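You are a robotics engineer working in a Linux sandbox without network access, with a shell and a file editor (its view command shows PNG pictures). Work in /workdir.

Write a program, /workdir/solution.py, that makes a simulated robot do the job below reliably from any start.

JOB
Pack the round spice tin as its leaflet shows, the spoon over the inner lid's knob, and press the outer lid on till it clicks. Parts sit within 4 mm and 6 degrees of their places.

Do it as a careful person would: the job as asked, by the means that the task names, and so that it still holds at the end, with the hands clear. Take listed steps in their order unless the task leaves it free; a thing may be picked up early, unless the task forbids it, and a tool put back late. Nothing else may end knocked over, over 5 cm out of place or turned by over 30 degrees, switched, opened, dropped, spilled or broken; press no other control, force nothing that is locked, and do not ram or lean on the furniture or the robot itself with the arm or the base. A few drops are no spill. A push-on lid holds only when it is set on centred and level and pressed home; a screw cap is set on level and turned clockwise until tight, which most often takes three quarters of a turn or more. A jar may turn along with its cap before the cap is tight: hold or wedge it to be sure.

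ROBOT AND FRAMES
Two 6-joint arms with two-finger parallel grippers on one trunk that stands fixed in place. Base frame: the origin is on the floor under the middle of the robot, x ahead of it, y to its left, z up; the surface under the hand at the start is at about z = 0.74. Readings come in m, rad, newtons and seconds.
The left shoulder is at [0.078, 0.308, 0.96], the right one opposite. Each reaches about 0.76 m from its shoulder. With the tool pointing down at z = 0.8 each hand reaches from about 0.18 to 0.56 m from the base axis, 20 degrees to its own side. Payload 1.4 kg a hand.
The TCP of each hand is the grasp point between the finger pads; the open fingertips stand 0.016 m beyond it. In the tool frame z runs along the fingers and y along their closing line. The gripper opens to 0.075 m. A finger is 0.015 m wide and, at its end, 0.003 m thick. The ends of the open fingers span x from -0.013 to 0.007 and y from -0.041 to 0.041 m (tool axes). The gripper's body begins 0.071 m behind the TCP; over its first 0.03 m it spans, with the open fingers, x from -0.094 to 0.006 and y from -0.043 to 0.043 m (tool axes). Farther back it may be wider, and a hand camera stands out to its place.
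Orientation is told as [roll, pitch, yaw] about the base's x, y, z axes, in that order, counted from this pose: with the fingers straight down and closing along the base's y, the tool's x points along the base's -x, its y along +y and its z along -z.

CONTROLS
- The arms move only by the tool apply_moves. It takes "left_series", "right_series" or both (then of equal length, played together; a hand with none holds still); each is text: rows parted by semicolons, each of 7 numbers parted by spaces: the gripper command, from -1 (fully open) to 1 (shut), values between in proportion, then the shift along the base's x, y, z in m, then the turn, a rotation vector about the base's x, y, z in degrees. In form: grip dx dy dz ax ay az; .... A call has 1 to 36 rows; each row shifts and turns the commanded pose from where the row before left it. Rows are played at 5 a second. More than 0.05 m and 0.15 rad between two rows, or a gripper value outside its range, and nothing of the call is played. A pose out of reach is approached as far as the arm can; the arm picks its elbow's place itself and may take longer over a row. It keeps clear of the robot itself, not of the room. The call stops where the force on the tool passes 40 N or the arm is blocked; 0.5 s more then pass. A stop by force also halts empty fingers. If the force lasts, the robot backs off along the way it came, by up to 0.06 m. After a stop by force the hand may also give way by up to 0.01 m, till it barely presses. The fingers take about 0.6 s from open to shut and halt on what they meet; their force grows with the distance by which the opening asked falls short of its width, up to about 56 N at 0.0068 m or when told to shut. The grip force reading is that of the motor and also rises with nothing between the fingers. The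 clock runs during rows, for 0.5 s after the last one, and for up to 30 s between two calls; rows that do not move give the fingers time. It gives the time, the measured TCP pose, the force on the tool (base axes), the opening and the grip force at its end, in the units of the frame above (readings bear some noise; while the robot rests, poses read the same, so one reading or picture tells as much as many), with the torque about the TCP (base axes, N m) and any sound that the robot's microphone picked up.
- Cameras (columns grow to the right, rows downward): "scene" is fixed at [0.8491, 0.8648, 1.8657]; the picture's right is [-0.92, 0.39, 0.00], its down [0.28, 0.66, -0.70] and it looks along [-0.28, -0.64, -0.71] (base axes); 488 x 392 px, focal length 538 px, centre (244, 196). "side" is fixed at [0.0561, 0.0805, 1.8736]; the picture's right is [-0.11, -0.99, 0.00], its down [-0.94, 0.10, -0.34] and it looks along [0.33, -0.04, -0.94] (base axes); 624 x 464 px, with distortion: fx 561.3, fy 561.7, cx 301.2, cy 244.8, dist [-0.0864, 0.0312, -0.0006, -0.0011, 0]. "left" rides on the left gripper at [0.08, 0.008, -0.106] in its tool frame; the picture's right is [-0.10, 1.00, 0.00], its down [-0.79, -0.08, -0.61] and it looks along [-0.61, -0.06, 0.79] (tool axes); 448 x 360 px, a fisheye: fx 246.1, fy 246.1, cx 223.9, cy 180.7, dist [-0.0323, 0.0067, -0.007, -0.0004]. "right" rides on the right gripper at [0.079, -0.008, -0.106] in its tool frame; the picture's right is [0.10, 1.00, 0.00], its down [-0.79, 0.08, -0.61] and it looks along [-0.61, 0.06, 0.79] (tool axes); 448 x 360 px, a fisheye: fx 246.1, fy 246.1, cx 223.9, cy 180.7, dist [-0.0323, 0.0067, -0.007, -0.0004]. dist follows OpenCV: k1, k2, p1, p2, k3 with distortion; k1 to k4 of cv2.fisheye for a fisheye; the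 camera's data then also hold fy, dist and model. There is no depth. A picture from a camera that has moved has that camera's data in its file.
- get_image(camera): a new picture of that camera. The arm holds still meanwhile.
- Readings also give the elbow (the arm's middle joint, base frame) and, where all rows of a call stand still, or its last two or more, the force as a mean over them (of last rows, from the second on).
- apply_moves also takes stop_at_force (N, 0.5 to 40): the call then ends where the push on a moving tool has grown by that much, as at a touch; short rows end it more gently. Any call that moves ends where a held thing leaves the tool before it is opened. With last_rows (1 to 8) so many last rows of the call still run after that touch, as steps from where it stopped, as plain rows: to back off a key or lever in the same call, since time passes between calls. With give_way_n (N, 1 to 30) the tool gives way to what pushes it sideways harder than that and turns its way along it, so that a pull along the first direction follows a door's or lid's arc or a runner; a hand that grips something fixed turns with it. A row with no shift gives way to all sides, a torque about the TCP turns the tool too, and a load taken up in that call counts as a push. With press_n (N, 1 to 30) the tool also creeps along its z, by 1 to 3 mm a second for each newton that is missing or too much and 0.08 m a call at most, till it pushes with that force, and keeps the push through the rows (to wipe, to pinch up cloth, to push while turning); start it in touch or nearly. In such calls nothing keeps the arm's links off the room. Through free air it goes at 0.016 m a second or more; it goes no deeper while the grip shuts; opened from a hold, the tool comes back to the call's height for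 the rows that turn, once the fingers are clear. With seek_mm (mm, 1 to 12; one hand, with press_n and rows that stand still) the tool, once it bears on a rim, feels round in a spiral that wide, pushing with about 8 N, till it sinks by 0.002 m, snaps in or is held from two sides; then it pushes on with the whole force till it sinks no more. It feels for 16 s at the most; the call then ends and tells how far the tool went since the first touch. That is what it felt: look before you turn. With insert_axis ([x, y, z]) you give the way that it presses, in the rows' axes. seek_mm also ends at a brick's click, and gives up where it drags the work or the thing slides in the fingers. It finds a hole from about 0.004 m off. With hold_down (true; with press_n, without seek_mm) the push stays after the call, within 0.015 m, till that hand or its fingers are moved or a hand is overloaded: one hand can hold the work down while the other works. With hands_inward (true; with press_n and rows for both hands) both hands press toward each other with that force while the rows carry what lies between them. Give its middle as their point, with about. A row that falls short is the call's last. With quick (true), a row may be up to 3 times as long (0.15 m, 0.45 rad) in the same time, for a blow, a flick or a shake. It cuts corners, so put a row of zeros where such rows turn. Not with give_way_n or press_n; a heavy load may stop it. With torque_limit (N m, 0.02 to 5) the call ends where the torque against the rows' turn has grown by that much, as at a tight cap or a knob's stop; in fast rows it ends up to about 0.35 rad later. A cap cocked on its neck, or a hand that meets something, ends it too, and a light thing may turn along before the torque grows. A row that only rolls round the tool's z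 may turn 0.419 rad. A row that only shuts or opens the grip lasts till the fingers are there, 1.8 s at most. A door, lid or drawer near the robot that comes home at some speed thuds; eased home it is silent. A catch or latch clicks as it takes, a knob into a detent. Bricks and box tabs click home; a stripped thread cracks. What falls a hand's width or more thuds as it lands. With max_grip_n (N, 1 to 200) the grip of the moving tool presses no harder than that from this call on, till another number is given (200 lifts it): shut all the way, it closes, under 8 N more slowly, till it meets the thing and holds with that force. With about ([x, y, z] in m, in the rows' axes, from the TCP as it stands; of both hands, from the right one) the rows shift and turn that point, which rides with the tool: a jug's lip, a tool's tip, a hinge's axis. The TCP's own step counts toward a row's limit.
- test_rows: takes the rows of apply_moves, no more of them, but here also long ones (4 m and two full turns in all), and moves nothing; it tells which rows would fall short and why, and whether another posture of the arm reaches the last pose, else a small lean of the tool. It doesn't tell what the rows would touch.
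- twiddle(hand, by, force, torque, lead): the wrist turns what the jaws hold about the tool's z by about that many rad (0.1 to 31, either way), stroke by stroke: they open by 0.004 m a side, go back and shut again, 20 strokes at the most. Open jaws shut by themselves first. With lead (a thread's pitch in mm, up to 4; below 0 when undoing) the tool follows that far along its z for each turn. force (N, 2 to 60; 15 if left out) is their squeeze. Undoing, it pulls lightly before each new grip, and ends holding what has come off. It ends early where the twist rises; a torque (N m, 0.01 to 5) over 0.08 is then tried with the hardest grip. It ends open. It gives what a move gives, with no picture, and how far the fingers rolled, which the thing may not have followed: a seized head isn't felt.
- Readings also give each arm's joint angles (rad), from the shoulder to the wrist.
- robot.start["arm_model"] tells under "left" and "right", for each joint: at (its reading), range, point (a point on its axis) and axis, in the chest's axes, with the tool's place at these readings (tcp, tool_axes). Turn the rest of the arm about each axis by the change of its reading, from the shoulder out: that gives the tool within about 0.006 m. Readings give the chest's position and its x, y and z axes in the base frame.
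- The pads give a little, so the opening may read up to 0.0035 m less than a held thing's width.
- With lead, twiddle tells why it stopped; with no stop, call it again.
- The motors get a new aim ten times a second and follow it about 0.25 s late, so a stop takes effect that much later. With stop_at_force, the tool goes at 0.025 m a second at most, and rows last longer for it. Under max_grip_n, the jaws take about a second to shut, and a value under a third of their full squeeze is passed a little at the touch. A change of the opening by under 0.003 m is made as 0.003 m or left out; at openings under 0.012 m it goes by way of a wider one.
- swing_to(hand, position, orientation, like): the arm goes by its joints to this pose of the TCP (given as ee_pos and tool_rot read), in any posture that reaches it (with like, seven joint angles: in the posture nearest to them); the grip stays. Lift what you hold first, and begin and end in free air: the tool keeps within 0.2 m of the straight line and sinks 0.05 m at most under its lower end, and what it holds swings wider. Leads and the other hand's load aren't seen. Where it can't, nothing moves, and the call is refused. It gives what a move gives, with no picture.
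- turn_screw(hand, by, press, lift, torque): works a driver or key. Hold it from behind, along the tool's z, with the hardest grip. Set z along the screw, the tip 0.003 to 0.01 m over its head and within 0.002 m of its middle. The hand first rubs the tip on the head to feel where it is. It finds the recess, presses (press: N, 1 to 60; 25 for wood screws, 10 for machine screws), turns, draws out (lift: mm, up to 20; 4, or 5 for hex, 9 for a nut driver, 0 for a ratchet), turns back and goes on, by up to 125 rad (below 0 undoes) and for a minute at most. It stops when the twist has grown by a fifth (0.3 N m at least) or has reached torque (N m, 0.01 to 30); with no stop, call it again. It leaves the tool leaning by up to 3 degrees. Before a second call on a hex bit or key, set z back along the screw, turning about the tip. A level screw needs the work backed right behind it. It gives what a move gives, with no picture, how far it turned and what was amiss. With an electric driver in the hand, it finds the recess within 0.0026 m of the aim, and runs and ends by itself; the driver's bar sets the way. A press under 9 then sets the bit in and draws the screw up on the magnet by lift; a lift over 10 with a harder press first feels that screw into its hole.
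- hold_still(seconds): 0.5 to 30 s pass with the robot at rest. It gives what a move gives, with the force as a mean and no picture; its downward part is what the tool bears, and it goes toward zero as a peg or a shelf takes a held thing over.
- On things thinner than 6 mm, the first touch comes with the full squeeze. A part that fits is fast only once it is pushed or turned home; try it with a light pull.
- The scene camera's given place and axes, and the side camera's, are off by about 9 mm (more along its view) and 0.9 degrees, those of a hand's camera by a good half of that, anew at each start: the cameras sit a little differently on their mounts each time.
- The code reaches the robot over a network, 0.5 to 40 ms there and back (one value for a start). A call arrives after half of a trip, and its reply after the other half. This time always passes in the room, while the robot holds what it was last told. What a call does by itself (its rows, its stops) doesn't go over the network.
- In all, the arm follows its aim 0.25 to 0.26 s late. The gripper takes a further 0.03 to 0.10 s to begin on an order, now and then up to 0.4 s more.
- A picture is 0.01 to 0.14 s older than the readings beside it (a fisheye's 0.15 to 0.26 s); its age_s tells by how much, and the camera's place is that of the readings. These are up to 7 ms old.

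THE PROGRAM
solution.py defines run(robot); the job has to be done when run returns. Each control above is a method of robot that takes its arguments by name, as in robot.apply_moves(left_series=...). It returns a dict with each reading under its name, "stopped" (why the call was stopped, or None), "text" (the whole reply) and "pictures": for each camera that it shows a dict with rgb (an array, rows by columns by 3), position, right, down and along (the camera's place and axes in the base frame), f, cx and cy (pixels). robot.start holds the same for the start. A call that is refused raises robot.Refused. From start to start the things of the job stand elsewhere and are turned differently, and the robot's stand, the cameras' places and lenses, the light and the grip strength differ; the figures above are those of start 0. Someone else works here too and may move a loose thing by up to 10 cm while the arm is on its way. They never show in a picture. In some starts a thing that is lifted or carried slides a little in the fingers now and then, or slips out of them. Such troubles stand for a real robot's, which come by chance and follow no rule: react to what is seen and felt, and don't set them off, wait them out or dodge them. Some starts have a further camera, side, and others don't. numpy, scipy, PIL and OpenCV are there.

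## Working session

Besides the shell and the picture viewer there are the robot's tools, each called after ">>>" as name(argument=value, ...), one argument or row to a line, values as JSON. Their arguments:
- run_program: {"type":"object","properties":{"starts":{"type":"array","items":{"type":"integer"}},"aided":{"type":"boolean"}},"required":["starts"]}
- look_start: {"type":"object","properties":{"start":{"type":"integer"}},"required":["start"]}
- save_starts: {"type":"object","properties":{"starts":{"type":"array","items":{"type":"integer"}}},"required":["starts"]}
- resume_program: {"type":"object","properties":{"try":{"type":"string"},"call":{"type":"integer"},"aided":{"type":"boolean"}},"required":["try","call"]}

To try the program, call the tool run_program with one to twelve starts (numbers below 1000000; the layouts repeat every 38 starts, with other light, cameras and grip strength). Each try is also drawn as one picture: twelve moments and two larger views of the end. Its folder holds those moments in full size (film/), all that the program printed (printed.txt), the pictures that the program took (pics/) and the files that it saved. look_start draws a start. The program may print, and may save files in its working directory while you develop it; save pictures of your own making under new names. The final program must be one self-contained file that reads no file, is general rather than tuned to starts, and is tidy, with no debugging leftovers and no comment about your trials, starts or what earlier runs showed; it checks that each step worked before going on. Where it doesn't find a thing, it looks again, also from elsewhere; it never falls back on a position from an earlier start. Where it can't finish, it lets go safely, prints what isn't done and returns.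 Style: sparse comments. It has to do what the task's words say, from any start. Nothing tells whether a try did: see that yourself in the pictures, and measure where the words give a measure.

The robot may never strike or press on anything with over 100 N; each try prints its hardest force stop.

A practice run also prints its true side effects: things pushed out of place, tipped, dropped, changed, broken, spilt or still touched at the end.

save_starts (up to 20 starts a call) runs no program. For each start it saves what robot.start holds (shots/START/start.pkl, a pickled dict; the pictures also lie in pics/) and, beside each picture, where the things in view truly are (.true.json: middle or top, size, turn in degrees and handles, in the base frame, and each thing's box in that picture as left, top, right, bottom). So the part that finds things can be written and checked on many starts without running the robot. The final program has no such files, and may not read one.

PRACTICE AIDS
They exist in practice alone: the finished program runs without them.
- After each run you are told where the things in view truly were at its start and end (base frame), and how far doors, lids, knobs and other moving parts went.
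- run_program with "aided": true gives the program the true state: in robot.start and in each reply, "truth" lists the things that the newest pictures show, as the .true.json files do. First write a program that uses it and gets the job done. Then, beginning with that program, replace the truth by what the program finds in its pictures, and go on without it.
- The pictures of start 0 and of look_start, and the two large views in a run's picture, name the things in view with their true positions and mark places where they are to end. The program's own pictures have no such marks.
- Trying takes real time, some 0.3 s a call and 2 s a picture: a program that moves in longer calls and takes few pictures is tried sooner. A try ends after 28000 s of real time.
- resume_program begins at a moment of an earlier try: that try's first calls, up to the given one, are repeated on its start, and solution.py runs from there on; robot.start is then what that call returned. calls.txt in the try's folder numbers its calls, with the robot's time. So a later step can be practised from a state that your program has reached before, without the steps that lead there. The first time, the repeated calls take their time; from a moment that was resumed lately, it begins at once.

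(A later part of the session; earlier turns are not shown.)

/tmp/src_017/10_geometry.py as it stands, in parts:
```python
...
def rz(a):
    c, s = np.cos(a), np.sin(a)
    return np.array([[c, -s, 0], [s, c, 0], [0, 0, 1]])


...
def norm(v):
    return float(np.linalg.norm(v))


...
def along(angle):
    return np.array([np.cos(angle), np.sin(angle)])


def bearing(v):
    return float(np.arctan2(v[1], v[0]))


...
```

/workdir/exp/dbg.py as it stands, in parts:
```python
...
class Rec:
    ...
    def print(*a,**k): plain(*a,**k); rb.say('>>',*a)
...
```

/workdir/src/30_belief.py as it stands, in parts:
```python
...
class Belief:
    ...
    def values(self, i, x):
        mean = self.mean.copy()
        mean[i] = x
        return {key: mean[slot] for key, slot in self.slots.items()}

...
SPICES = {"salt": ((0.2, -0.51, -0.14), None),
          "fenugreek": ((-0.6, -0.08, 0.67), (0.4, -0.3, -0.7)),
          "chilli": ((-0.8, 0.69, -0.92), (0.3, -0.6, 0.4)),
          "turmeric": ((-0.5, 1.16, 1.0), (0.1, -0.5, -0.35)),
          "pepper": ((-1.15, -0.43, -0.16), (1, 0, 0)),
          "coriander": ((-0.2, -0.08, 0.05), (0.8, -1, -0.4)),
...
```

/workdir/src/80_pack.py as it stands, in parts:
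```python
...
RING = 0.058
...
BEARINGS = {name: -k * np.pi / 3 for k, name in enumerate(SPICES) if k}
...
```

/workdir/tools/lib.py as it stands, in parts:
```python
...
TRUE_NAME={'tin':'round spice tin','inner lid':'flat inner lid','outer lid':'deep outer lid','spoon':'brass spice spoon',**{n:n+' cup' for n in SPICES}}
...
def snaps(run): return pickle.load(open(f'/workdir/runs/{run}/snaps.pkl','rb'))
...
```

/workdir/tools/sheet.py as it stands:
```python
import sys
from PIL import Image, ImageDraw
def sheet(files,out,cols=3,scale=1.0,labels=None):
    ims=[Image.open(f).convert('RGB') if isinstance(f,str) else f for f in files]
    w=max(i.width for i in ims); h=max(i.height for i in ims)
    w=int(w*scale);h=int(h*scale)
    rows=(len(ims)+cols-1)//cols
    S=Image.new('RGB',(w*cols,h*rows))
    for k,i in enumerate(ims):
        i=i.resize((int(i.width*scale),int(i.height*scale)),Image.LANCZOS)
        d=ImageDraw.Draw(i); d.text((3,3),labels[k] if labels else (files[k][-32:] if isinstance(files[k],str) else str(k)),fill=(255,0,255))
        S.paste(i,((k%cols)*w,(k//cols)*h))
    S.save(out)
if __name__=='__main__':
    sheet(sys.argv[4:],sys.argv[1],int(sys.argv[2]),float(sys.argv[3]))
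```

```bash
cd /workdir; cat src/30_belief.py src/40_arm.py
```

```text
# ---------------------------------------------------------------- what is known

class Belief:
    """One Gaussian over the arms' errors and the things' places, in named slots."""

    def __init__(self):
        self.mean, self.covariance, self.slots = np.zeros(0), np.zeros((0, 0)), {}

    def __getitem__(self, key):
        return self.mean[self.slots[key]]

    def spread(self, key):
        return np.sqrt(np.diag(self.covariance)[self.slots[key]])

    def reset(self, key, spread):
        if key not in self.slots:
            more = len(spread)
            self.slots[key] = len(self.mean) + np.arange(more)
            self.mean, self.covariance = np.pad(self.mean, (0, more)), np.pad(self.covariance, (0, more))
        self.fade(key, spread, 0.0)

    def fade(self, key, spread, keep=1.0):
        i = self.slots[key]
        keep = np.broadcast_to(keep, i.shape)
        self.mean[i] *= keep
        self.covariance[i] *= keep[:, None]
        self.covariance[:, i] *= keep
        self.covariance[i, i] += np.square(spread)

    def index(self, keys):
        return np.concatenate([self.slots[key] for key in keys])

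    def values(self, i, x):
        mean = self.mean.copy()
        mean[i] = x
        return {key: mean[slot] for key, slot in self.slots.items()}

    def condition(self, i, mean, covariance):
        before = self.covariance[np.ix_(i, i)]
        gain = np.linalg.solve(before, self.covariance[i]).T
        self.mean += gain @ (mean - self.mean[i])
        self.covariance += gain @ (covariance - before) @ gain.T
        self.covariance = (self.covariance + self.covariance.T) / 2


def slack(across=0.0, height=0.0, tilt=0.0, yaw=0.0):
    return np.maximum([across, across, height, tilt, tilt, yaw], 1e-5)


class Grip:
    """Where the fingertips take a thing: at (x, z) in its frame and so deep beyond that.

    turns are the hand's headings relative to the thing (any, if None), and pitches bounds its pitch.
    """

    def __init__(self, x, z, width, opening, force, turns=None, pitches=(-1.0, 1.0), depth=0.0, cost=0.0):
        self.point, self.width, self.opening, self.force = np.array([x, 0, z]), width, opening, force
        self.turns, self.pitches, self.depth, self.cost = turns, pitches, depth, cost

    def hold(self, turned, pitch):
        """The tool's pose in the thing's frame."""
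        R = tool_axes(turned, pitch)
        return Pose(self.point - R @ (FINGERTIP - self.depth * UP), R)


class Shape:
    """Edges to fit (on the table, in the hand, in the tin and fallen), of which so many have to match.

    The solids are upright cylinders (x, radius, bottom, top). A patch is a surface with its colour and weight.
    """

    def __init__(self, outlines, solids, grips=(), telling=1, held=None, fallen=None, patches=()):
        self.outlines, self.held, self.packed = outlines, held or outlines, outlines
        self.fallen = fallen or [Outline(o.points, o.tangents, o.outward, None, o.facing, o.blur) for o in outlines]
        self.solids, self.grips, self.telling, self.patches = solids, grips, telling, patches
        self.radius = max([x + radius for x, radius, _, _ in solids], default=0.0)
        self.height = max([top for _, _, _, top in solids], default=0.0)
        self.hull = np.reshape([circle(radius, z, 12) + [x, 0, 0] for x, radius, *ends in solids for z in ends], (-1, 3))


class Thing:
    """A part: it stands on the table, or rides on its carrier (the tin or a hand)."""

    def __init__(self, belief, name, shape):
        self.belief, self.name, self.shape = belief, name, shape
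        self.carrier = self.rest = None
        self.doubted, self.fallen, self.sightings, self.colours = False, False, 0, []

    @property
    def known(self):
        return self.rest is not None

    @property
    def turn_known(self):
        return self.belief.spread(self.name)[5] < 0.06

    @property
    def outlines(self):
        if self.fallen:
            return self.shape.fallen
        if self.carrier is None:
            return self.shape.outlines
        return self.shape.held if isinstance(self.carrier, Arm) else self.shape.packed

    @property
    def keys(self):
        return [self.name] + (self.carrier.keys if self.carrier else [])

    def local_at(self, values):
        return self.rest @ Pose(values[self.name][:3], turn(values[self.name][3:]))

    def pose_at(self, values):
        return self.carrier.pose_at(values) @ self.local_at(values) if self.carrier else self.local_at(values)

    @property
    def local(self):
        return self.local_at(self.belief)

    @property
    def pose(self):
        return self.pose_at(self.belief)

    @property
    def xy(self):
        return self.pose.p[:2]

    @property
    def frame(self):
        """The pose, without the turn about its own axis if the thing is round and stands."""
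        return self.pose if self.shape is SPOON or self.fallen else Pose(self.pose.p)

    @property
    def hull(self):
        return self.pose.out(self.shape.hull)

    def put(self, pose, spread, carrier=None, fallen=False):
        self.carrier, self.rest, self.fallen = carrier, carrier.pose.inv() @ pose if carrier else pose, fallen
        self.belief.reset(self.name, spread)

    def loosen(self, spread):
        self.belief.fade(self.name, spread)

    def hides(self, points, eye):
        """Which of the points (base frame) this thing hides from the eye."""
        pose = self.pose
        P, E = pose.into(points), pose.into(eye)
        ray, hidden = E - P, np.zeros(len(P), bool)
        rise = np.maximum(ray[:, 2], 1e-6)
        for x, radius, bottom, top in self.shape.solids:
            start = P[:, :2] - [x, 0]
            first, last = np.clip((bottom - P[:, 2]) / rise, 0, 1), np.clip((top - P[:, 2]) / rise, 0, 1)
            nearest = np.clip(-(start * ray[:, :2]).sum(1) / ((ray[:, :2] ** 2).sum(1) + 1e-12), first, last)
            through = np.linalg.norm(start + nearest[:, None] * ray[:, :2], axis=1) < radius + 0.0015
            if self.shape is TIN:
                leaves = np.linalg.norm(start + last[:, None] * ray[:, :2], axis=1) > radius - 0.003
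                through = np.where(np.linalg.norm(start, axis=1) < radius, leaves, through)
            hidden |= through & (P[:, 2] < top - 0.002)
        return hidden


NEAR, FAR = (0.0, 1), (-1, 0.15)
FLOOR, TIN_INSIDE = 0.004, 0.088
TIN = Shape([round_outline(0.0902, 0.056, 140, contrast=(WARMER, (0.25, 0, 0)))], [(0, 0.090, 0, 0.056)])
# In the leaflet's order: the colour features against the table, and the contrast from the spice to steel.
SPICES = {"salt": ((0.2, -0.51, -0.14), None),
          "fenugreek": ((-0.6, -0.08, 0.67), (0.4, -0.3, -0.7)),
          "chilli": ((-0.8, 0.69, -0.92), (0.3, -0.6, 0.4)),
          "turmeric": ((-0.5, 1.16, 1.0), (0.1, -0.5, -0.35)),
          "pepper": ((-1.15, -0.43, -0.16), (1, 0, 0)),
          "coriander": ((-0.2, -0.08, 0.05), (0.8, -1, -0.4)),
          "cumin": ((-0.8, 0.13, -0.05), (0.8, -0.6, -0.1))}
CUP_RADIUS, CUP_HEIGHT = 0.028, 0.042
CUP_MOUTH = np.vstack([circle(radius, CUP_HEIGHT, 12) for radius in (0.006, 0.013, 0.019)])
CUP_GRIP = Grip(0, 0.035, 0.055, OPEN, 30)
SIDE_GRIPS = [Grip(0, z, 0.054, OPEN, 30, pitches=(-3, 4), depth=0.008, cost=cost) for z, cost in ((0.024, 0), (0.034, 2))]


def cup_from_all_sides():
    """The edges of the band, of the rim and of the foot, and the flanks."""
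    radial = circle(1.0, 0.0, 32)

    def ring(radius, z, way, normals, least):
        return Outline(circle(radius, z, 32), np.cross(UP, radial), np.tile(way, (32, 1)), facing=(least, 1), normals=normals)

    flanks = np.vstack([circle(0.0267, z, 32) for z in (0.008, 0.018, 0.027, 0.036)])
    return [ring(0.0267, 0.0306, UP, [radial], 0.2), ring(0.0267, 0.014, -UP, [radial], 0.2),
            ring(0.0275, CUP_HEIGHT, UP, [radial, UP], 0.0), ring(0.0252, 0.001, -UP, [radial, -UP], 0.0),
            Outline(flanks, np.tile(UP, (128, 1)), np.tile(radial, (4, 1)), facing=(-0.1, 0.1))]


def flat_patch(radius, z):
    return round_outline(radius, z, 12, facing=(0.6, 1), normals=[UP])


def cup_shape(colour, to_steel):
    """The rim from inside and outside, and the edges of the coloured band."""
    def rim(radius, contrast, **kind):
        return round_outline(radius, CUP_HEIGHT, 48, contrast=contrast, **kind)

    if to_steel is None:
        edges = [rim(0.0278, WARMER), rim(0.0278, DARKER)]
        held = edges + [rim(0.0274, None, thin=True)]
        to_steel = (-0.5, 1, 0)
    else:
        edges = held = [rim(0.0265, to_steel, blur=-0.85), rim(0.0278, WARMER, facing=(-1, 0))]
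    if to_steel[0] > 0.5:
        # Under the hand the far rim mirrors the black gripper and looks as dark as the spice.
        held = [rim(0.0265, to_steel, blur=-0.85, facing=(-0.4, 1)), rim(0.0278, to_steel, facing=(-1, -0.6))]
    band = [round_outline(0.0267, z, 40, contrast=tuple(sign * c for c in to_steel), facing=(0.3, 1), tells=False)
            for z, sign in ((0.0306, -1), (0.014, 1))]
    patches = [(round_outline(0.0267, 0.0223, 24, facing=(0.3, 1)), np.add(colour, [0.2, 0, 0]), 0.5),
               (flat_patch(0.015, CUP_HEIGHT), np.add(colour, [-0.3, 0, 0]), 0.1)]
    shape = Shape(edges + band, [(0, CUP_RADIUS, 0, CUP_HEIGHT)], [CUP_GRIP], 1, held + band, cup_from_all_sides(), patches)
    shape.packed = (held if len(held) > len(edges) else edges) + band
    return shape


CUPS = {name: cup_shape(*looks) for name, looks in SPICES.items()}
BLACK = (-1.2, -0.5, -0.15)
INNER_LID = Shape([round_outline(0.0862, 0.0033, 120, contrast=WARMER, blur=-0.3),
                   round_outline(0.0076, 0.003, 20, contrast=BRIGHTER, facing=NEAR, blur=-0.5),
                   round_outline(0.0078, 0.0205, 20, contrast=BRIGHTER, facing=FAR, blur=-0.2)],
                  [(0, 0.086, 0, 0.003), (0, 0.0075, 0, 0.022)], [Grip(0, 0.008, 0.015, 0.042, 45)], 3,
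                  patches=[(flat_patch(0.004, 0.02), BLACK, 0.15)])
INNER_LID.packed = [round_outline(0.0862, 0.002, 120, contrast=DARKER)] + INNER_LID.outlines[1:]
OUTER_LID = Shape([round_outline(0.0898, 0.0249, 100, contrast=WARMER, facing=(-0.45, 1), blur=-0.25),
                   round_outline(0.0872, 0.0286, 100, facing=(-1, -0.45), blur=-0.1),
                   round_outline(0.0935, 0.0122, 100, contrast=WARMER, facing=(-0.1, 1)),
                   round_outline(0.0150, 0.0487, 32, contrast=BRIGHTER, facing=FAR)],
                  [(0, 0.094, 0, 0.012), (0, 0.090, 0, 0.030), (0, 0.015, 0, 0.050)], [Grip(0, 0.036, 0.030, 0.058, 56)], 3,
                  patches=[(flat_patch(0.011, 0.049), BLACK, 0.15)])
BOWL = 0.055
ENDWISE = np.radians([0, 25, -25, 50, -50, 180, 155, -155, 130, -130])
CROSSWISE = np.radians([62, -62, 118, -118])
SPOON = Shape([round_outline(0.0127, 0.008, 32, facing=FAR), round_outline(0.0127, 0.0, 32, facing=NEAR, blur=-0.5),
               round_outline(-0.009, 0.008, 24, facing=FAR, blur=0.6), round_outline(-0.009, 0.001, 24, facing=NEAR),
               round_outline(0.0141, 0.014, 32, BOWL, facing=(-1, 0.4)),
               straight_outline([[(0.015, y, 0.006), (0.039, y, 0.006), (0, np.sign(y), 0)]
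                                 for y in (-0.0047, 0.0047)], 0.002, blur=0.45)],
              [(0, 0.0125, 0, 0.008), (0.027, 0.014, 0, 0.002), (BOWL, 0.015, 0, 0.014)],
              [Grip(0.024, 0.002, 0.009, 0.030, 45, [0.0], (-0.01, 0.8)),
               Grip(0.027, 0.002, 0.009, 0.030, 45, [np.pi], (-0.2, 0.55)),
               Grip(BOWL, 0.006, 0.028, 0.050, 30, ENDWISE, cost=1.5), Grip(0, 0.002, 0.025, 0.047, 30, ENDWISE, cost=1.0),
               Grip(BOWL, 0.006, 0.028, 0.056, 30, CROSSWISE, cost=6), Grip(0, 0.002, 0.025, 0.056, 30, CROSSWISE, cost=5)], 5)
# The leaflet's frame has its origin in the middle of the lower edge and x pointing into the stand.
LEAFLET_HALF, LEAFLET_DEPTH, LEAFLET_HEIGHT = 0.21, 0.193, 0.265
LEAFLET = Shape([straight_outline([[(0, -LEAFLET_HALF, 0.003), (0, LEAFLET_HALF, 0.003), (-1, 0, 0)]] + [
    [(0, y, 0.003), (LEAFLET_DEPTH / 2, y, LEAFLET_HEIGHT / 2), (0, np.sign(y), 0)]
    for y in (-LEAFLET_HALF, LEAFLET_HALF)], 0.012, contrast=WARMER)], [])

# ---------------------------------------------------------------- arms

class Trouble(Exception):
    """A step did not work; the text says which."""


# Sections of a finger in the tool frame: z, front and back in x, thickness.
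FINGER_SECTIONS = np.array([[16, -3.5, 7.3, 2.6], [8, -11.2, 6.8, 4.4], [0, -17.7, 6.3, 6.2], [-8, -23, 5.8, 8],
                            [-24, -34, 5, 15.7], [-52, -78, 5, 27], [-62, -92, 5, 27]]) / 1000
HAND_BODY = np.array([*itertools.product(np.linspace(-94, 6, 5), np.linspace(-48, 48, 4), [-69]),
                      *itertools.product((-100, 20), (-50, 50), (-110, -190)),
                      *itertools.product((50, 66, 96), (-22, 0, 22), (-95, -125)),
                      *circle(45, -240, 8) - [44, 0, 0]]) / 1000
MID_POSTURE = np.array([0.4, 0.6, 1.3, 1.0, 1.57, 0.0])
# How an arm differs from its readings, in mm and mrad. The rows are the joints' offsets, their change
# with posture, gear play, passing drift, and the errors of the flange and of the stand.
ARM_BIAS = np.array([[1.1, 7.0, -2.6, 0, 0, 0], [-1.6, 3.4, -3.3, -11.3, -11.5, -1.8], [2.7, 1.9, 1.3, 1.2, 1.9, 1.9],
                     [0, 0, 0, 0, 0, 0], [-0.8, 0, -0.9, -1.3, -1.6, -1.3], [-2.2, 0, -2.8, 4.1, -13.6, 0.4]]) / 1000
ARM_SPREAD = np.array([[2.5, 4, 4, 35, 35, 35], [2.5, 4, 3, 3, 4, 2], [1.7, 0.7, 0.7, 0.7, 1, 2.5],
                       [2, 1.6, 1, 2.3, 1.6, 2.9], [0.6, 0.6, 0.8, 3, 3, 5], [1.5, 2, 1.5, 3, 3.5, 1]]) / 1000
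PLAY, DRIFT = ARM_BIAS[2], ARM_SPREAD[3]
# The joints' stiffness (N m / rad), how far friction lets them trail their aim, and the least turn worth making.
STIFFNESS = np.array([80.0, 80, 80, 10, 10, 10])
FRICTION = np.array([4, 18, 9, 11, 8, 6.5]) / 1000
LEAST_TURN = np.array([0.8, 1.5, 2, 3, 2, 4]) / 1000
FASTEST = np.array([0.12, 0.07, 0.11, 0.11, 0.14, 0.14])


def heading_of(hand, pose):
    """The tool's heading, within half a turn of the way from the shoulder to it."""
    outward = bearing(pose.p - shoulder(hand))
    return outward + wrap(bearing(pose.R[:, 1]) - np.pi / 2 - outward)


def line(hand, a, b, step):
    """Poses from a to b that turn about the vertical, so that a load stays upright."""
    first, last = heading_of(hand, a), heading_of(hand, b)
    lean = rz(-first) @ a.R
    change = turn_vector(rz(-last) @ b.R @ lean.T)
    n = int(max(norm(b.p - a.p) / step, np.hypot(last - first, norm(change)) / 0.13)) + 1
    return [Pose(a.p + (b.p - a.p) * k, rz(first + (last - first) * k) @ turn(change * k) @ lean)
            for k in np.arange(1, n + 1) / n]


class Arm:
    """Moves one hand in the true frame, through the estimate of how it differs from its readings."""

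    def __init__(self, robot, belief, hand):
        self.robot, self.belief, self.hand, self.keys = robot, belief, hand, [hand]
        belief.reset(hand, ARM_SPREAD.ravel())
        self.q, self.lag, self.sag = None, np.zeros(6), np.zeros(6)
        self.grip, self.load, self.held_width = -1.0, None, None
        self.read(robot.start)
        self.halted()
        self.mount, self.other, self.stopped, self.snapped = camera_mount(hand), None, None, False

    def read(self, reply):
        rotation = Rotation.from_euler("xyz", reply[self.hand + "_tool_rot"]).as_matrix()
        self.reading = Pose(reply[self.hand + "_ee_pos"], rotation @ DOWN_POSE)
        self.width, self.force = reply[self.hand + "_grip_width"], np.array(reply[self.hand + "_wrist_force"])
        q = inverse(self.hand, self.reading)
        if q[2] < 0.5:
            q = np.delete(reply[self.hand + "_joint angles"], 2)
        if self.q is not None:
            self.lag = np.clip(self.lag - (q - self.q) / PLAY, -1, 1)
            keep, spread = np.ones(36), np.zeros(36)
            keep[18:24] = np.exp(-np.abs(q - self.q) / 0.08 - 0.05)
            spread[18:24] = DRIFT * np.sqrt(1 - keep[18:24] ** 2)
            self.belief.fade(self.hand, spread, keep)
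        self.q = q

    def halted(self):
        """The next rows count from where the arm stands."""
        self.aim, self.command = self.reading, self.q

    @staticmethod
    def faults(errors):
        """The joints' offsets, gains and play, the flange's pose, and the stand's shift and turn."""
        offset, gain, play, drift, flange, stand = errors.reshape(6, 6) + ARM_BIAS
        # The wrist's errors are largely made up for at the shoulder.
        swing, shift = [0.29 * offset[4], 0, 0, 0, 0, 0], [0.26 * offset[3], 0, 0]
        return offset + drift + swing, gain, play, flange, stand[:3] + shift, stand[3:]

    def true_pose(self, q, lag, errors):
        offset, gain, play, flange, shift, lean = self.faults(errors)
        pose = forward(self.hand, q + offset + gain * (q - MID_POSTURE) + lag * play) @ Pose(flange[:3], turn(flange[3:]))
        return Pose(shoulder(self.hand) + shift, turn(lean)) @ pose.moved(-shoulder(self.hand))

    def pose_at(self, values):
        return self.true_pose(self.q, self.lag, values[self.hand])

    @property
    def pose(self):
        return self.pose_at(self.belief)

    def rough_joints(self, pose):
        offset, *_, shift, _ = self.faults(self.belief[self.hand])
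        return inverse(self.hand, Pose(pose.p - shift, pose.R)) - offset

    def joints_for(self, pose):
        """The joints' readings, gear play aside, at which the tool truly is at this pose."""
        goal = pose
        for _ in range(3):
            miss = twist_between(self.true_pose(self.rough_joints(goal), 0.0, self.belief[self.hand]), pose)
            goal = goal.moved(miss[:3], miss[3:])
        return self.rough_joints(goal)

    def leeway(self, pose):
        """The joints at a pose, and how far each is from its limit and the elbow from straight, as read or truly."""
        q = np.array([self.rough_joints(pose), inverse(self.hand, pose)])
        return q[0], np.c_[np.minimum(q - JOINT_LOW, JOINT_HIGH - q), (q[:, 2] - 0.5) / 2].min(0)

    def strain(self, pose, margin=0.06):
        """How awkward a pose is for the joints; infinite if it is out of reach or puts the hand on the table."""
        q, leeway = self.leeway(pose)
        if leeway.min() < margin or pose.out(HAND_BODY)[:, 2].min() < TABLE + 0.012:
            return np.inf
        return float((np.maximum(0.25 - leeway, 0) ** 2).sum() / 0.01 + (q[5] / 1.5) ** 2 + ((q[4] - np.pi / 2) / 0.6) ** 2)

    def play(self, commands, rest=3, **options):
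        """Send joint angles as rows, and then rest for so many rows."""
        rows = []
        for command in np.clip(commands, JOINT_LOW + 0.005, JOINT_HIGH - 0.005) if len(commands) else ():
            steps = int(np.abs((command - self.command) / FASTEST).max()) + 1
            for q in np.linspace(self.command, command, steps + 1)[1:]:
                aim = forward(self.hand, q)
                step, self.aim, self.command = twist_between(self.aim, aim), aim, q
                n = int(max(norm(step[:3]) / 0.048, norm(step[3:]) / 0.145)) + 1
                rows += ["%.4f %.6f %.6f %.6f %.4f %.4f %.4f" % (self.grip, *step[:3] / n, *np.degrees(step[3:]) / n)] * n
        rows += ["%.4f 0 0 0 0 0 0" % self.grip] * rest
        for i in range(0, len(rows), 36):
            try:
                reply = self.robot.apply_moves(**{self.hand + "_series": "; ".join(rows[i:i + 36])}, **options)
            except self.robot.Refused as refusal:
                self.halted()
                raise Trouble(f"a move was refused ({refusal})") from refusal
            self.read(reply)
            self.snapped |= "snap" in reply["text"] or "click" in reply["text"]
            self.stopped = reply["stopped"] or ("out of reach" if "out of reach" in reply["text"] else None)
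            if reply["stopped"]:
                self.other.read(reply)
                self.other.halted()
            if self.stopped:
                self.halted()
                break
        if self.load:
            self.load.loosen(slack(0.0003, 0.0003, 0.004, 0.002))
            if abs(self.width - self.held_width) > 0.005 and self.grip == 1:
                raise Trouble("it slipped from the fingers")

    def move(self, *poses, step=0.012):
        """Go through these poses, each joint aimed so far ahead as its friction holds it back."""
        start, q, commands, way = self.pose, self.q + self.lag * PLAY, [], np.zeros(6)
        for a, b in zip((start, *poses), poses):
            for goal in map(self.joints_for, line(self.hand, a, b, step)):
                moving = np.abs(goal - q) > LEAST_TURN
                way, q = np.where(moving, np.sign(goal - q), way), np.where(moving, goal, q)
                if not commands:
                    commands.append(self.q + self.sag + 0.7 * way * FRICTION)
                commands.append(np.where(way, q + way * (FRICTION + PLAY), self.q) + self.sag)
        self.play(commands)
        held_up = poses[-1].p[2] < start.p[2] and self.miss(poses[-1])[2] < -0.004
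        if not self.stopped and not (held_up and norm(poses[-1].p - start.p) < 0.06):
            surprise = np.clip(commands[-1] - self.q - self.sag - way * FRICTION, -0.012, 0.012) * (way != 0)
            self.sag = np.clip(self.sag + 0.3 * surprise, -0.03, 0.03)

    def travel(self, *poses):
        self.move(*poses, step=0.03 if self.load else 0.045)
        if norm(self.pose.p - poses[-1].p) > 0.025:
            raise Trouble(f"the {self.hand} arm was stopped on its way ({self.stopped})")

    def miss(self, pose):
        """How far the foot of the load, or else the fingertips, are from their place at this pose of the tool."""
        here = self.pose
        point = here.into(self.load.pose.p) if self.load else FINGERTIP
        return pose.out(point) - here.out(point)

    def settle(self, pose, across, height, tries=4):
        for attempt in range(tries + 1):
            miss = self.miss(pose)
            there = norm(miss[:2]) < across and abs(miss[2]) < height
            if there or attempt == tries:
                return there
            self.move(pose)

    def push(self, point, force):
        """Push with this force at a point that the hand bears on, where the arm stands."""
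        _, points, axes = chain(self.hand, self.q)
        give = np.cross(axes, point - points) @ force / STIFFNESS
        command = self.q + self.sag + give + np.clip(give, -FRICTION, FRICTION)
        self.play(np.linspace(self.command, command, 5)[1:])

    def open(self, width=OPEN):
        self.grip = float(np.clip(1 - 2 * width / OPEN, -1, 1))
        self.play([], rest=4)

    def shut(self, force):
        self.grip = 1.0
        self.play([], rest=8, max_grip_n=force)
```

```bash
cd /workdir/tools; export OMP_NUM_THREADS=1 OPENBLAS_NUM_THREADS=1; cat > t_nudges.py <<'E'
from lib import *
import re
def offs(P):
    ring=[n for n in SPICES if n in BEARINGS and n in P]
    a=bearing(np.sum([P[n]@rz(BEARINGS[n])[:2,:2] for n in ring],0)) if ring else 0
    return {n:(P[n]-(RING*along(a+BEARINGS[n]) if n in BEARINGS else 0))*1000 for n in P},a
R=[];F=[]
for d in sorted(glob.glob('/workdir/runs/02[01]*')):
    run=os.path.basename(d); S=snaps(run); prev=None
    for sn in S:
        A=sn['after']
        if 'tin' not in A or TRUE_NAME['tin'] not in sn['truth']: continue
        tin=A['tin'][0]; P={n:(A[n][0]-tin)[:2] for n in SPICES if n in A and norm((A[n][0]-tin)[:2])<.08 and A[n][0][2]<.75}
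        if sn['tag'].startswith('nudge'):
            if prev and prev[0]==sn['target']:
                R.append((norm(prev[1]),norm(offs(P)[0][sn['target']]))); prev=None
            else: prev=(sn['target'],offs(P)[0][sn['target']])
        if sn['target']=='inner lid' and len(P)==7: last=P; tt=np.array(sn['truth'][TRUE_NAME['tin']]['centre']); T={n:(np.array(sn['truth'][TRUE_NAME[n]]['centre'])-tt)[:2] for n in SPICES}
    o,a=offs(last); t,b=offs(T)
    tang=np.array([t[n]@along(b+BEARINGS[n]+np.pi/2) for n in SPICES if n in BEARINGS])
    print(run,'est max %.1f true max %.1f'%(max(map(norm,o.values())),max(map(norm,t.values()))),'tangential range %.1f'%np.ptp(tang),'radial',np.array([t[n]@along(b+BEARINGS[n]) for n in SPICES if n in BEARINGS]).round(1))
R=np.array(R); print(len(R)); print(R.T.round(1))
E
python3 t_nudges.py
```

```text
020_start12 est max 1.5 true max 1.3 tangential range 2.2 radial [ 0.5 -0.   1.2  0.5 -0.  -1. ]
020_start13 est max 1.5 true max 1.3 tangential range 2.2 radial [ 0.5 -0.   1.2  0.5 -0.  -1. ]
020_start17 est max 1.5 true max 2.1 tangential range 2.1 radial [-0.8 -0.5 -0.9 -0.1 -1.4  2. ]
020_start27 est max 1.7 true max 1.4 tangential range 2.0 radial [-1.   0.7  0.5 -0.4 -0.7  0.9]
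020_start28 est max 1.7 true max 1.9 tangential range 2.6 radial [ 1.   0.9 -1.  -0.3  1.5 -0.4]
020_start29 est max 2.0 true max 2.6 tangential range 3.6 radial [-1.  -0.7  0.7  1.1  1.4 -1.5]
020_start3 est max 2.0 true max 3.0 tangential range 3.4 radial [ 0.5  0.9  1.7  1.8  2.  -1.3]
020_start30 est max 1.7 true max 2.2 tangential range 3.2 radial [-0.1 -1.2  1.1  2.  -0.6 -1.4]
020_start33 est max 2.1 true max 2.7 tangential range 2.9 radial [ 0.6 -1.4  1.1  0.6  2.5  1. ]
020_start34 est max 1.6 true max 2.0 tangential range 2.8 radial [ 1.2  0.  -1.7 -1.1  1.4  1.4]
020_start35 est max 1.4 true max 2.1 tangential range 2.2 radial [ 1.9 -0.   0.9  1.5 -0.  -0. ]
020_start37 est max 1.4 true max 2.1 tangential range 2.2 radial [ 1.9 -0.   0.9  1.5 -0.  -0. ]
021_start13 est max 3.4 true max 2.2 tangential range 3.3 radial [-0.1 -0.5 -1.   0.9  0.4  0.5]
021_start37 est max 1.5 true max 2.2 tangential range 1.5 radial [ 0.4  1.2 -1.  -0.4  1.2  1.6]
021_start46 est max 2.1 true max 2.0 tangential range 1.5 radial [-0.4 -1.2 -0.3  0.9  1.8  0.7]
021_start47 est max 2.1 true max 1.8 tangential range 2.0 radial [-0.1 -1.3 -0.1  0.5  1.7  1.8]
021_start53 est max 1.9 true max 2.1 tangential range 2.6 radial [-0.1 -1.4  1.  -0.8  1.7 -1.1]
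021_start59 est max 2.2 true max 2.1 tangential range 1.9 radial [-0.1  0.3  1.8  2.   0.3  1.1]
021_start60 est max 1.9 true max 2.1 tangential range 3.2 radial [ 1.8 -0.5 -1.1 -0.5  0.7  0.8]
021_start61 est max 2.3 true max 3.3 tangential range 5.1 radial [ 0.7  0.7  0.9  1.1 -0.  -0.3]
021_start63 est max 1.5 true max 1.8 tangential range 2.6 radial [ 0.2 -0.7 -0.7  1.2 -0.  -0. ]
021_start64 est max 2.0 true max 2.2 tangential range 1.9 radial [ 0.2 -1.3  0.2  0.1  0.1  0.5]
021_start69 est max 1.5 true max 2.1 tangential range 2.2 radial [-0.7 -0.   1.2 -0.  -0.7  1.7]
021_start70 est max 1.4 true max 2.0 tangential range 1.4 radial [ 0.  -0.   1.9  1.  -0.5  0.2]
29
[[5.7 2.7 2.4 3.4 3.6 5.7 5.  2.6 3.4 6.3 3.7 5.  4.5 4.4 2.3 4.5 7.4 4.  5.  3.9 5.3 2.8 2.3 6.5 5.2 4.3 3.  3.4 2.5]
 [2.6 0.2 1.4 1.5 1.5 2.  0.7 1.9 0.9 2.  0.4 1.1 0.8 1.2 1.5 0.8 1.4 1.3 0.7 0.2 2.2 0.9 1.  0.9 1.3 0.9 0.5 0.9 0.5]]
```

```bash
cd /workdir; cat src/60_plan.py
```

```text
# ---------------------------------------------------------------- planning

TRAVEL_HEIGHT = 0.072
PITCHES = np.radians([-20, -10, 0, 8, 15, 20, 25, 30, 35, 40, 45, 50, 56])
HEADINGS = np.radians(np.arange(-110, 111, 10))
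RELAY_COST = 3.0

Carry = collections.namedtuple("Carry", "cost arm grip pitch turned yaw spot")
NO_CARRY = Carry(np.inf, *[None] * 6)


def hand_points(opening):
    z = -np.sort(-np.r_[np.arange(0.016, -0.024, -0.004), np.linspace(-0.024, -0.062, 6)])
    front, back, thickness = (np.interp(-z, -FINGER_SECTIONS[:, 0], FINGER_SECTIONS[:, k]) for k in (1, 2, 3))
    finger = np.vstack([np.c_[front + k * (back - front), opening / 2 + outer * thickness, z]
                        for k, outer in ((0, 0), (0, 1), (0.5, 1), (1, 1))])
    return np.vstack([finger, finger * [1, -1, 1], HAND_BODY])


class Room:
    """What stands in a hand's way, each thing taken as solid down to the table.

    A wall runs along the table's right edge, and the things of another job stand beyond its left edge.
    """

    def __init__(self, scene, without=None):
        things = [t for t in scene.things if t.known and t is not without and not isinstance(t.carrier, Arm)
                  and (t.carrier or t is scene.tin or not t.doubted)]
        self.solids = np.array([[*t.pose.out(np.array([x, 0, top])), radius, t.shape is TIN]
                                for t in things for x, radius, _, top in t.shape.solids]
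                               + [[*at(shoulder(hand), 1.25), 0.062, False] for hand in SIDE])
        self.leaflet = scene.leaflet.pose if scene.leaflet.known else None
        self.table, self.wall = scene.table, scene.table[0, 1] - 0.012

    def clearance(self, points, centre=None):
        """The least gap around each set of points; about a centre inside the tin, that is hollow."""
        x, y, z = np.moveaxis(points, -1, 0)
        gap = np.minimum(np.maximum(x - BEAM_FRONT, z - BEAM_TOP), y - self.wall)
        for beyond in (0.04, 0.16):
            gap = np.minimum(gap, np.maximum(self.table[1, 1] - y, z - TABLE - 2 * beyond) + beyond)
        for *middle, top, radius, hollow in self.solids:
            across = np.hypot(x - middle[0], y - middle[1]) - radius
            if hollow and centre is not None and norm(centre - middle) < radius:
                across = -across - 0.002
            gap = np.minimum(gap, np.maximum(across, z - top))
        if self.leaflet:
            x, y, z = np.moveaxis(self.leaflet.into(points), -1, 0)
            slope = (z * LEAFLET_DEPTH - x * LEAFLET_HEIGHT) / np.hypot(LEAFLET_DEPTH, LEAFLET_HEIGHT)
            gap = np.minimum(gap, np.max([np.abs(y) - LEAFLET_HALF, slope, z - LEAFLET_HEIGHT], 0) - 0.008)
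        return gap.min(-1)

    def gaps(self, poses, points, centre=None):
        return self.clearance(np.array([pose.out(points) for pose in poses]), centre)


def lift_strain(arm, tool):
    return arm.strain(tool) + arm.strain(tool.moved(TRAVEL_HEIGHT * UP), 0.01) / 2


def ways(arm, room, pose, grips, fine=False):
    """The cost and the turn of each way to hold a thing at this pose. Round things count the best turn alone."""
    outward, best = bearing(pose.p - shoulder(arm.hand)), {}
    for grip in grips:
        holds = []
        for pitch, turned in itertools.product(PITCHES, outward + HEADINGS if grip.turns is None else grip.turns):
            tool = pose @ grip.hold(turned, pitch)
            cost = lift_strain(arm, tool) + ((pitch - 0.15) / (0.25 if fine else 0.5)) ** 2
            if cost < np.inf and grip.pitches[0] < pitch < grip.pitches[1]:
                holds.append((cost, pitch, turned, tool))
        if holds:
            points = hand_points(grip.width + 0.005 if fine else grip.opening)
            gaps = room.gaps([tool for *_, tool in holds], points, pose.p[:2])
            for (cost, pitch, turned, _), gap in zip(holds, gaps + (0.006 if fine else 0.0)):
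                cost += 30 * np.exp(-gap / 0.003) + 2 * np.exp(-gap / 0.012) + grip.cost
                key = grip, pitch, None if grip.turns is None else turned
                if gap > 0.002 and cost < best.get(key, (np.inf,))[0]:
                    best[key] = cost, turned
    return best


def link(arm, here, there, goal, spot=None):
    """The cheapest carry between two sets of ways."""
    carries = [Carry(here[key][0] + there[key][0], arm, key[0], key[1], here[key][1],
                     bearing(goal.R[:, 0]) + (there[key][1] if key[2] is None else 0.0), spot)
               for key in here if key in there]
    return min(carries, key=lambda carry: carry.cost, default=NO_CARRY)


def free_spots(room, thing, arm, count):
    """Roomy places on the table that this arm and the right one reach with ease."""
    radius = min(thing.shape.radius, 0.095)
    near, far = np.maximum(room.table[0] + radius + 0.015, [0.27, -0.42]), np.minimum(room.table[1] - radius, [0.58, 0.24])
    x, y = np.meshgrid(np.arange(near[0], far[0], 0.015), np.arange(near[1], far[1], 0.015))
    places = np.stack([x.ravel(), y.ravel(), np.full(x.size, TABLE)], 1)
    gap = room.clearance(places[:, None] + circle(radius, 0.0, 16))
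    stretch = sum((np.linalg.norm((places - shoulder(hand))[:, :2], axis=1) - 0.38) ** 2 for hand in {arm.hand, "right"})
    votes = np.where(gap > 0.015, 10 + np.minimum(gap, 0.06) / 0.02 - stretch / 0.01, -1)
    return places[peaks(places, votes, 0, 0.05, count)]


def plan_carry(scene, thing, goal):
    """How to bring a thing to its goal in the tin: at once with the right hand, or by way of a free spot."""
    right, room, shape = scene.arms["right"], Room(scene, thing), thing.shape
    packed = scene.in_tin(thing.xy)
    at_goal = ways(right, room, goal, shape.grips[:1], fine=True)
    here = {arm: ways(arm, room, thing.frame, shape.grips, packed) for arm in scene.arms.values()}
    best = link(right, here[right], at_goal, goal)
    for arm in here:
        if min([cost for cost, _ in here[arm].values()], default=np.inf) + RELAY_COST > best.cost:
            continue
        for spot in free_spots(room, thing, arm, 4):
            outward = bearing(spot - shoulder("right"))
            for yaw in outward + np.radians([0, 45, -45, 90, -90]) if shape is SPOON else [0.0]:
                pose = Pose(spot - at(along(yaw) * BOWL / 2 * (shape is SPOON), 0), rz(yaw))
                first = link(arm, here[arm], ways(arm, room, pose, shape.grips), pose, pose.p)
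                second = link(right, ways(right, room, pose, shape.grips[:1]), at_goal, goal)
                if first.cost + second.cost + RELAY_COST < best.cost:
                    best = first._replace(cost=first.cost + second.cost + RELAY_COST)
    if best.cost == np.inf:
        raise Trouble("no hand can get at it")
    return best


def plan_rescue(scene, thing):
    """How to take a thing that has fallen, so that it can be stood up, or at least be turned part of the way."""
    room, pose, best = Room(scene, thing), thing.pose, NO_CARRY
    grips = thing.shape.grips + SIDE_GRIPS * (thing in scene.cups)
    for arm, grip in itertools.product(scene.arms.values(), grips):
        turns = bearing(pose.R[2]) + np.radians(np.arange(0, 360, 10)) if grip.turns is None else grip.turns
        points = hand_points(min(grip.opening, grip.width + 0.012))
        for turned, pitch in itertools.product(turns, np.radians(np.arange(-150, 210, 10))):
            tool = pose @ grip.hold(turned, pitch)
            lean, left_over = tilt(-tool.R), max(0, pitch - 0.8, -pitch - 0.4)
            cost = grip.cost + (lean / 0.5) ** 2 + (tool.R[2, 1] / 0.25) ** 2 + 30 * min(left_over, 1) ** 2 + 5 * left_over
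            if lean < 1.05 and grip.pitches[0] < pitch < grip.pitches[1] and cost < best.cost:
                gap = min(room.gaps([tool], points, pose.p[:2])[0], 3 * (tool.out(points)[:, 2].min() - TABLE))
                cost += lift_strain(arm, tool) + 15 * np.exp(-gap / 0.003)
                if gap > -0.006 and cost < best.cost:
                    best = Carry(cost, arm, grip, pitch, turned, None, None)
    if best is NO_CARRY:
        raise Trouble("no hand can get at it where it fell")
    return best


def plan_rest(scene, arm):
    """The pose in which to set the load down on a free spot, as upright as the arm allows."""
    room, local, points, best = Room(scene), arm.load.local, hand_points(OPEN), (np.inf, None)
    for spot in free_spots(room, arm.load, arm, 5):
        for heading, pitch in itertools.product(bearing(spot - shoulder(arm.hand)) + HEADINGS[1::2], [-0.9, -0.7, -0.5, *PITCHES]):
            rest = Pose(spot, tool_axes(heading, pitch) @ local.R)
            rest = rest.moved((TABLE - rest.out(arm.load.shape.hull)[:, 2].min()) * UP)
            tool = rest @ local.inv()
            cost = lift_strain(arm, tool) + (tilt(rest.R) / 0.15) ** 2
            if cost < best[0] and room.gaps([tool], points)[0] > 0.008:
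                best = cost, rest
    if best[1] is None:
        raise Trouble("there is no free spot to set it down")
    return best[1]


def ways_between(arm, a, b):
    """Poses to pass: none, one drawn in toward the robot, or those that the joints pass on their own."""
    straight = line(arm.hand, a, b, 0.02)
    middle = straight[(len(straight) - 1) // 2]
    inward = at(np.array([0.40, -0.15 * SIDE[arm.hand]]) - middle.p[:2], 0)
    joints = np.linspace(arm.joints_for(a), arm.joints_for(b), 7)[1:-1]
    return [[], [middle.moved(0.4 * inward)], [middle.moved(inward)],
            [arm.true_pose(q, 0.0, arm.belief[arm.hand]) for q in joints]]


def plan_route(scene, arm, goal):
    """Poses that lead to the goal: straight up, over all that stands about, and straight down."""
    points, room, best = hand_points(arm.width), Room(scene), (-np.inf, None)
    if arm.load:
        points = np.vstack([points, arm.pose.into(arm.load.hull)])
    enough = np.clip(room.gaps([arm.pose, goal], points).min() - 0.002, 0.004, 0.013)
    for height in TABLE + TRAVEL_HEIGHT + np.array([0, 0.02, 0.05, 0.09, 0.13]):
        a, b = (pose.moved(max(0, height - pose.out(points)[:, 2].min()) * UP) for pose in (arm.pose, goal))
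        for passed in ways_between(arm, a, b):
            path = [pose for start, end in zip([a, *passed], [*passed, b]) for pose in line(arm.hand, start, end, 0.02)]
            over_table = [pose.out(points)[:, 2].min() - TABLE - 0.03 for pose in path]
            short = np.array([max(0.0, 0.02 - arm.leeway(pose)[1].min()) for pose in path])
            gap = min(0.013, (np.minimum(room.gaps(path, points), over_table) - 0.25 * short).min())
            if gap > 0 and gap - 0.1 * short.max() > best[0] + 0.001:
                best = gap - 0.1 * short.max(), [a, *passed, b, goal]
            if best[0] >= enough:
                return best[1]
    if best[1] is None:
        raise Trouble(f"there is no clear way for the {arm.hand} hand")
    return best[1]


def visible_share(scene, arm, tool, thing):
    return in_sight(scene.pictures[arm.hand], tool @ arm.mount, thing.hull, []).mean()


def plan_viewpoint(scene, arm, point, way):
    """A pose from which the camera sees the point from about this way, clear of the fingers; None if there is none."""
    room, points, outward = Room(scene), hand_points(OPEN), bearing(point - shoulder(arm.hand))
    aims = unit(np.array([[0, -0.33, 1], [0, -0.55, 1], [0.5, -0.3, 1], [-0.5, -0.3, 1], [0.8, 0, 1], [-0.8, 0, 1]]))
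    options, best = [], (np.inf, None)
    for heading, pitch, lean, aim in itertools.product(HEADINGS[1::2], np.radians([-15, 0, 12, 24, 36]), (0, 0.4), aims):
        R = rz(outward) @ ry(-lean) @ tool_axes(heading, pitch)
        tool = Pose(point - R @ arm.mount.out(0.24 * aim), R)
        tool = tool.moved(max(0.0, TABLE + 0.115 - tool.out(points)[:, 2].min()) * UP)
        aside = norm(unit(tool.out(arm.mount.p) - point) - unit(way))
        options.append(((pitch / 0.4) ** 2 + 5 * lean + 3 * aim[0] ** 2 + (aside / 0.12) ** 2, tool))
    for cost, tool in sorted(options, key=lambda option: option[0]):
        if cost < best[0] and cost + arm.strain(tool) < best[0] and room.gaps([tool], points)[0] > 0.02:
            shown = in_sight(scene.pictures[arm.hand], tool @ arm.mount, point + circle(0.04, 0.0, 12), [])
            best = min(best, (cost + arm.strain(tool) + 30 * (1 - shown.mean()), tool), key=lambda option: option[0])
    return best[1]
```

```bash
cd /workdir/tools; export OMP_NUM_THREADS=1 OPENBLAS_NUM_THREADS=1; cat leaf.py | head -40; ls ../runs/021_start46/pics | head -30
```

```text
import cv2,numpy as np,sys
from PIL import Image
sys.path.insert(0,'tools')
from sheet import sheet
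ref=cv2.imread('shots/5/pics/000_side.png')
ref=cv2.resize(ref,None,fx=3,fy=3,interpolation=cv2.INTER_CUBIC)
src=np.float32([[153,0],[363,13],[350,141],[168,133]])*3
dst=np.float32([[0,10],[840,10],[840,600],[0,600]])
R=cv2.warpPerspective(ref,cv2.getPerspectiveTransform(src,dst),(840,600),flags=cv2.INTER_CUBIC)
sift=cv2.SIFT_create(contrastThreshold=0.02)
k0,d0=sift.detectAndCompute(R,None)
out=[];lab=[]
for s in range(38):
    best=None
    for c in ('side','scene'):
        im=cv2.resize(cv2.imread(f'shots/{s}/pics/000_{c}.png'),None,fx=3,fy=3,interpolation=cv2.INTER_CUBIC)
        k,d=sift.detectAndCompute(im,None)
        m=[a for a,b in cv2.BFMatcher().knnMatch(d0,d,k=2) if a.distance<0.8*b.distance]
        if len(m)<8: continue
        H,inl=cv2.findHomography(np.float32([k[x.trainIdx].pt for x in m]),np.float32([k0[x.queryIdx].pt for x in m]),cv2.RANSAC,6)
        if H is not None and (best is None or inl.sum()>best[0]): best=(inl.sum(),cv2.warpPerspective(im,H,(840,600),flags=cv2.INTER_CUBIC))
    if best and best[0]>25:
        out.append(Image.fromarray(best[1][40:420,200:840,::-1])); lab.append(f'{s} {best[0]}')
        cv2.imwrite(f'view/leaf{s}.png',best[1])
print(lab)
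sheet(out,'view/a.png',5,0.6,lab)
000_left.json
000_left.png
000_right.json
000_right.png
000_scene.json
000_scene.png
000_side.json
000_side.png
002_right.json
002_right.png
005_right.json
005_right.png
008_right.json
008_right.png
010_right.json
010_right.png
013_right.json
013_right.png
017_left.json
017_left.png
020_left.json
020_left.png
022_left.json
022_left.png
025_left.json
025_left.png
027_left.json
027_left.png
033_right.json
033_right.png
```

```bash
cd /workdir; export OMP_NUM_THREADS=1 OPENBLAS_NUM_THREADS=1; sed -e "s#for s in range(38):#for s in (46,47,53,59,60,61,63,64,69,70):#" -e "s#im=cv2.resize(cv2.imread(f'shots/{s}/pics/000_{c}.png'),None,fx=3,fy=3,interpolation=cv2.INTER_CUBIC)#im=cv2.imread(f'runs/021_start{s}/pics/000_{c}.png')\n        if im is None: continue\n        im=cv2.resize(im,None,fx=3,fy=3,interpolation=cv2.INTER_CUBIC)#" -e "s#sheet(out,'view/a.png',5,0.6,lab)#sheet(out,'view/a.png',3,0.75,lab)#" tools/leaf.py > tools/leaf2.py; python3 tools/leaf2.py
```

```text
['46 49', '47 168', '53 159', '59 233', '60 195', '61 198', '63 173', '64 156', '69 92', '70 245']
```

View /workdir/view/a.png

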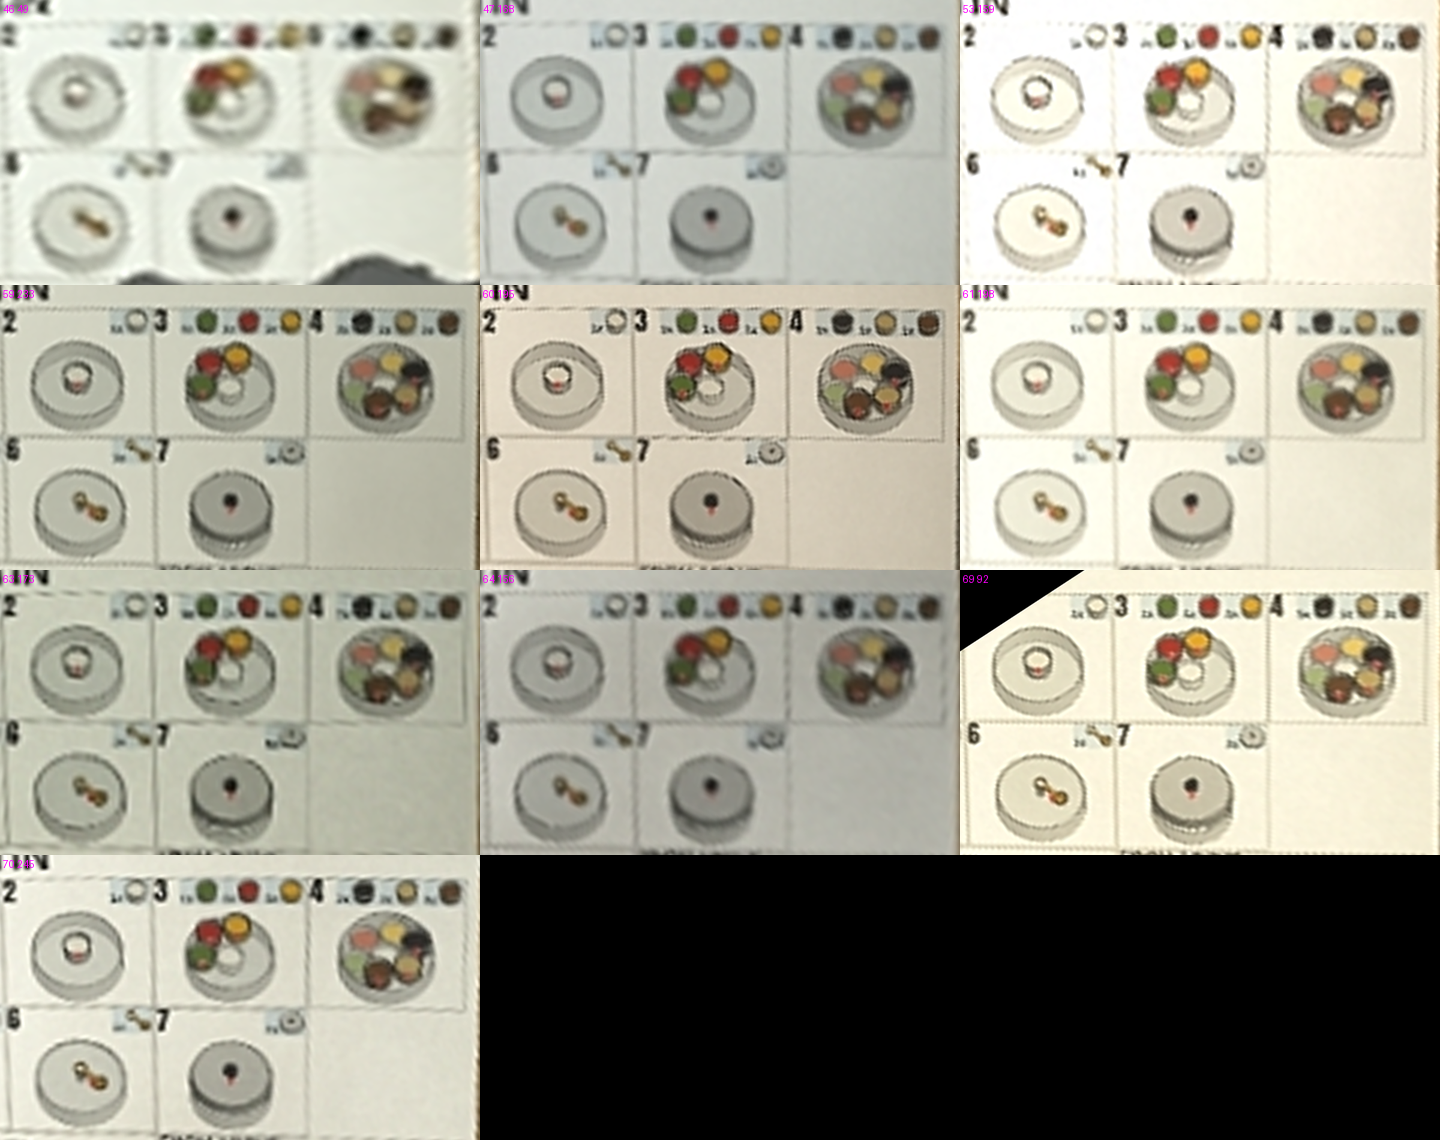

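```bash
cd /workdir; cp -r src /tmp/src_021; cat tools/ed.py; cat exp/drop3.py; cat runs/021_start70/calls.txt | head -5; grep -n "PLAN" runs/021_start70/trace.txt | tail -4
```

```text
def sub(f,a,b):
    f='/workdir/src/'+f if '/' not in f else f
    s=open(f).read(); assert s.count(a)==1,(f,s.count(a),a[:80]); open(f,'w').write(s.replace(a,b))
def between(f,a,b,new):
    f='/workdir/src/'+f if '/' not in f else f
    s=open(f).read(); assert s.count(a)==1,(f,s.count(a),a); i=s.index(a); j=s.index(b,i+1) if b else len(s); open(f,'w').write(s[:i]+new+s[j:])
def main(J,rb):
    S=J.scene; rng=np.random.default_rng(int(abs(rb.true('tin')[0][0]*7919+rb.true('tin')[0][1]*104729)*10)%100000)
    def T(name): t=rb.truth[TRUE_NAME[name]]; return '%s tilt %d'%(f1((np.array(t['centre'])-rb.true('tin')[0])*1000),t['tilt'])
    todo={n:['table','tin'] for n in ('inner lid','spoon','outer lid')}; todo[str(rng.choice(list(SPICES)[2:]))]=['tin']
    real=Packing.pack
    def pack(J,name):
        if not todo.get(name): return real(J,name)
        rb.name=name; mode=todo[name].pop(0); yaw=J.fetch(name); arm=J.right
        if mode=='tin':
            for _ in range(200):
                xy=S.tin.xy+rng.uniform(0,.075)*along(rng.uniform(0,7)); g=Pose(at(xy,TABLE+.075+.01*(name=='outer lid')),rz(bearing(J.seat(name).R[:,0]) if name=='spoon' else yaw))
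                if arm.strain(J.holding(arm,g))<12 and xy[0]>.3: break
            J.go(arm,J.holding(arm,g))
        arm.open(); arm.play([],rest=5); S.picture(arm); print('DROP',name,mode,len(rb.log),T(name)); raise Trouble('test')
    Packing.pack=pack
    try: J.run()
    finally: J.withdraw()
1 3.0 s apply_moves
2 6.8 s apply_moves
3 6.8 s get_image
4 12.2 s apply_moves
5 12.2 s get_image
207:222 PLAN cumin right cost 6.5 pitch 8 turned 43 yaw -23 x 0.000 spot None
248:267 PLAN inner lid right cost 1.4 pitch 8 turned -51 yaw 12 x 0.000 spot None
266:287 PLAN spoon right cost 7.0 pitch 0 turned 0 yaw 32 x 0.024 spot None
285:308 PLAN outer lid right cost 1.5 pitch 20 turned -8 yaw 12 x 0.000 spot None
```

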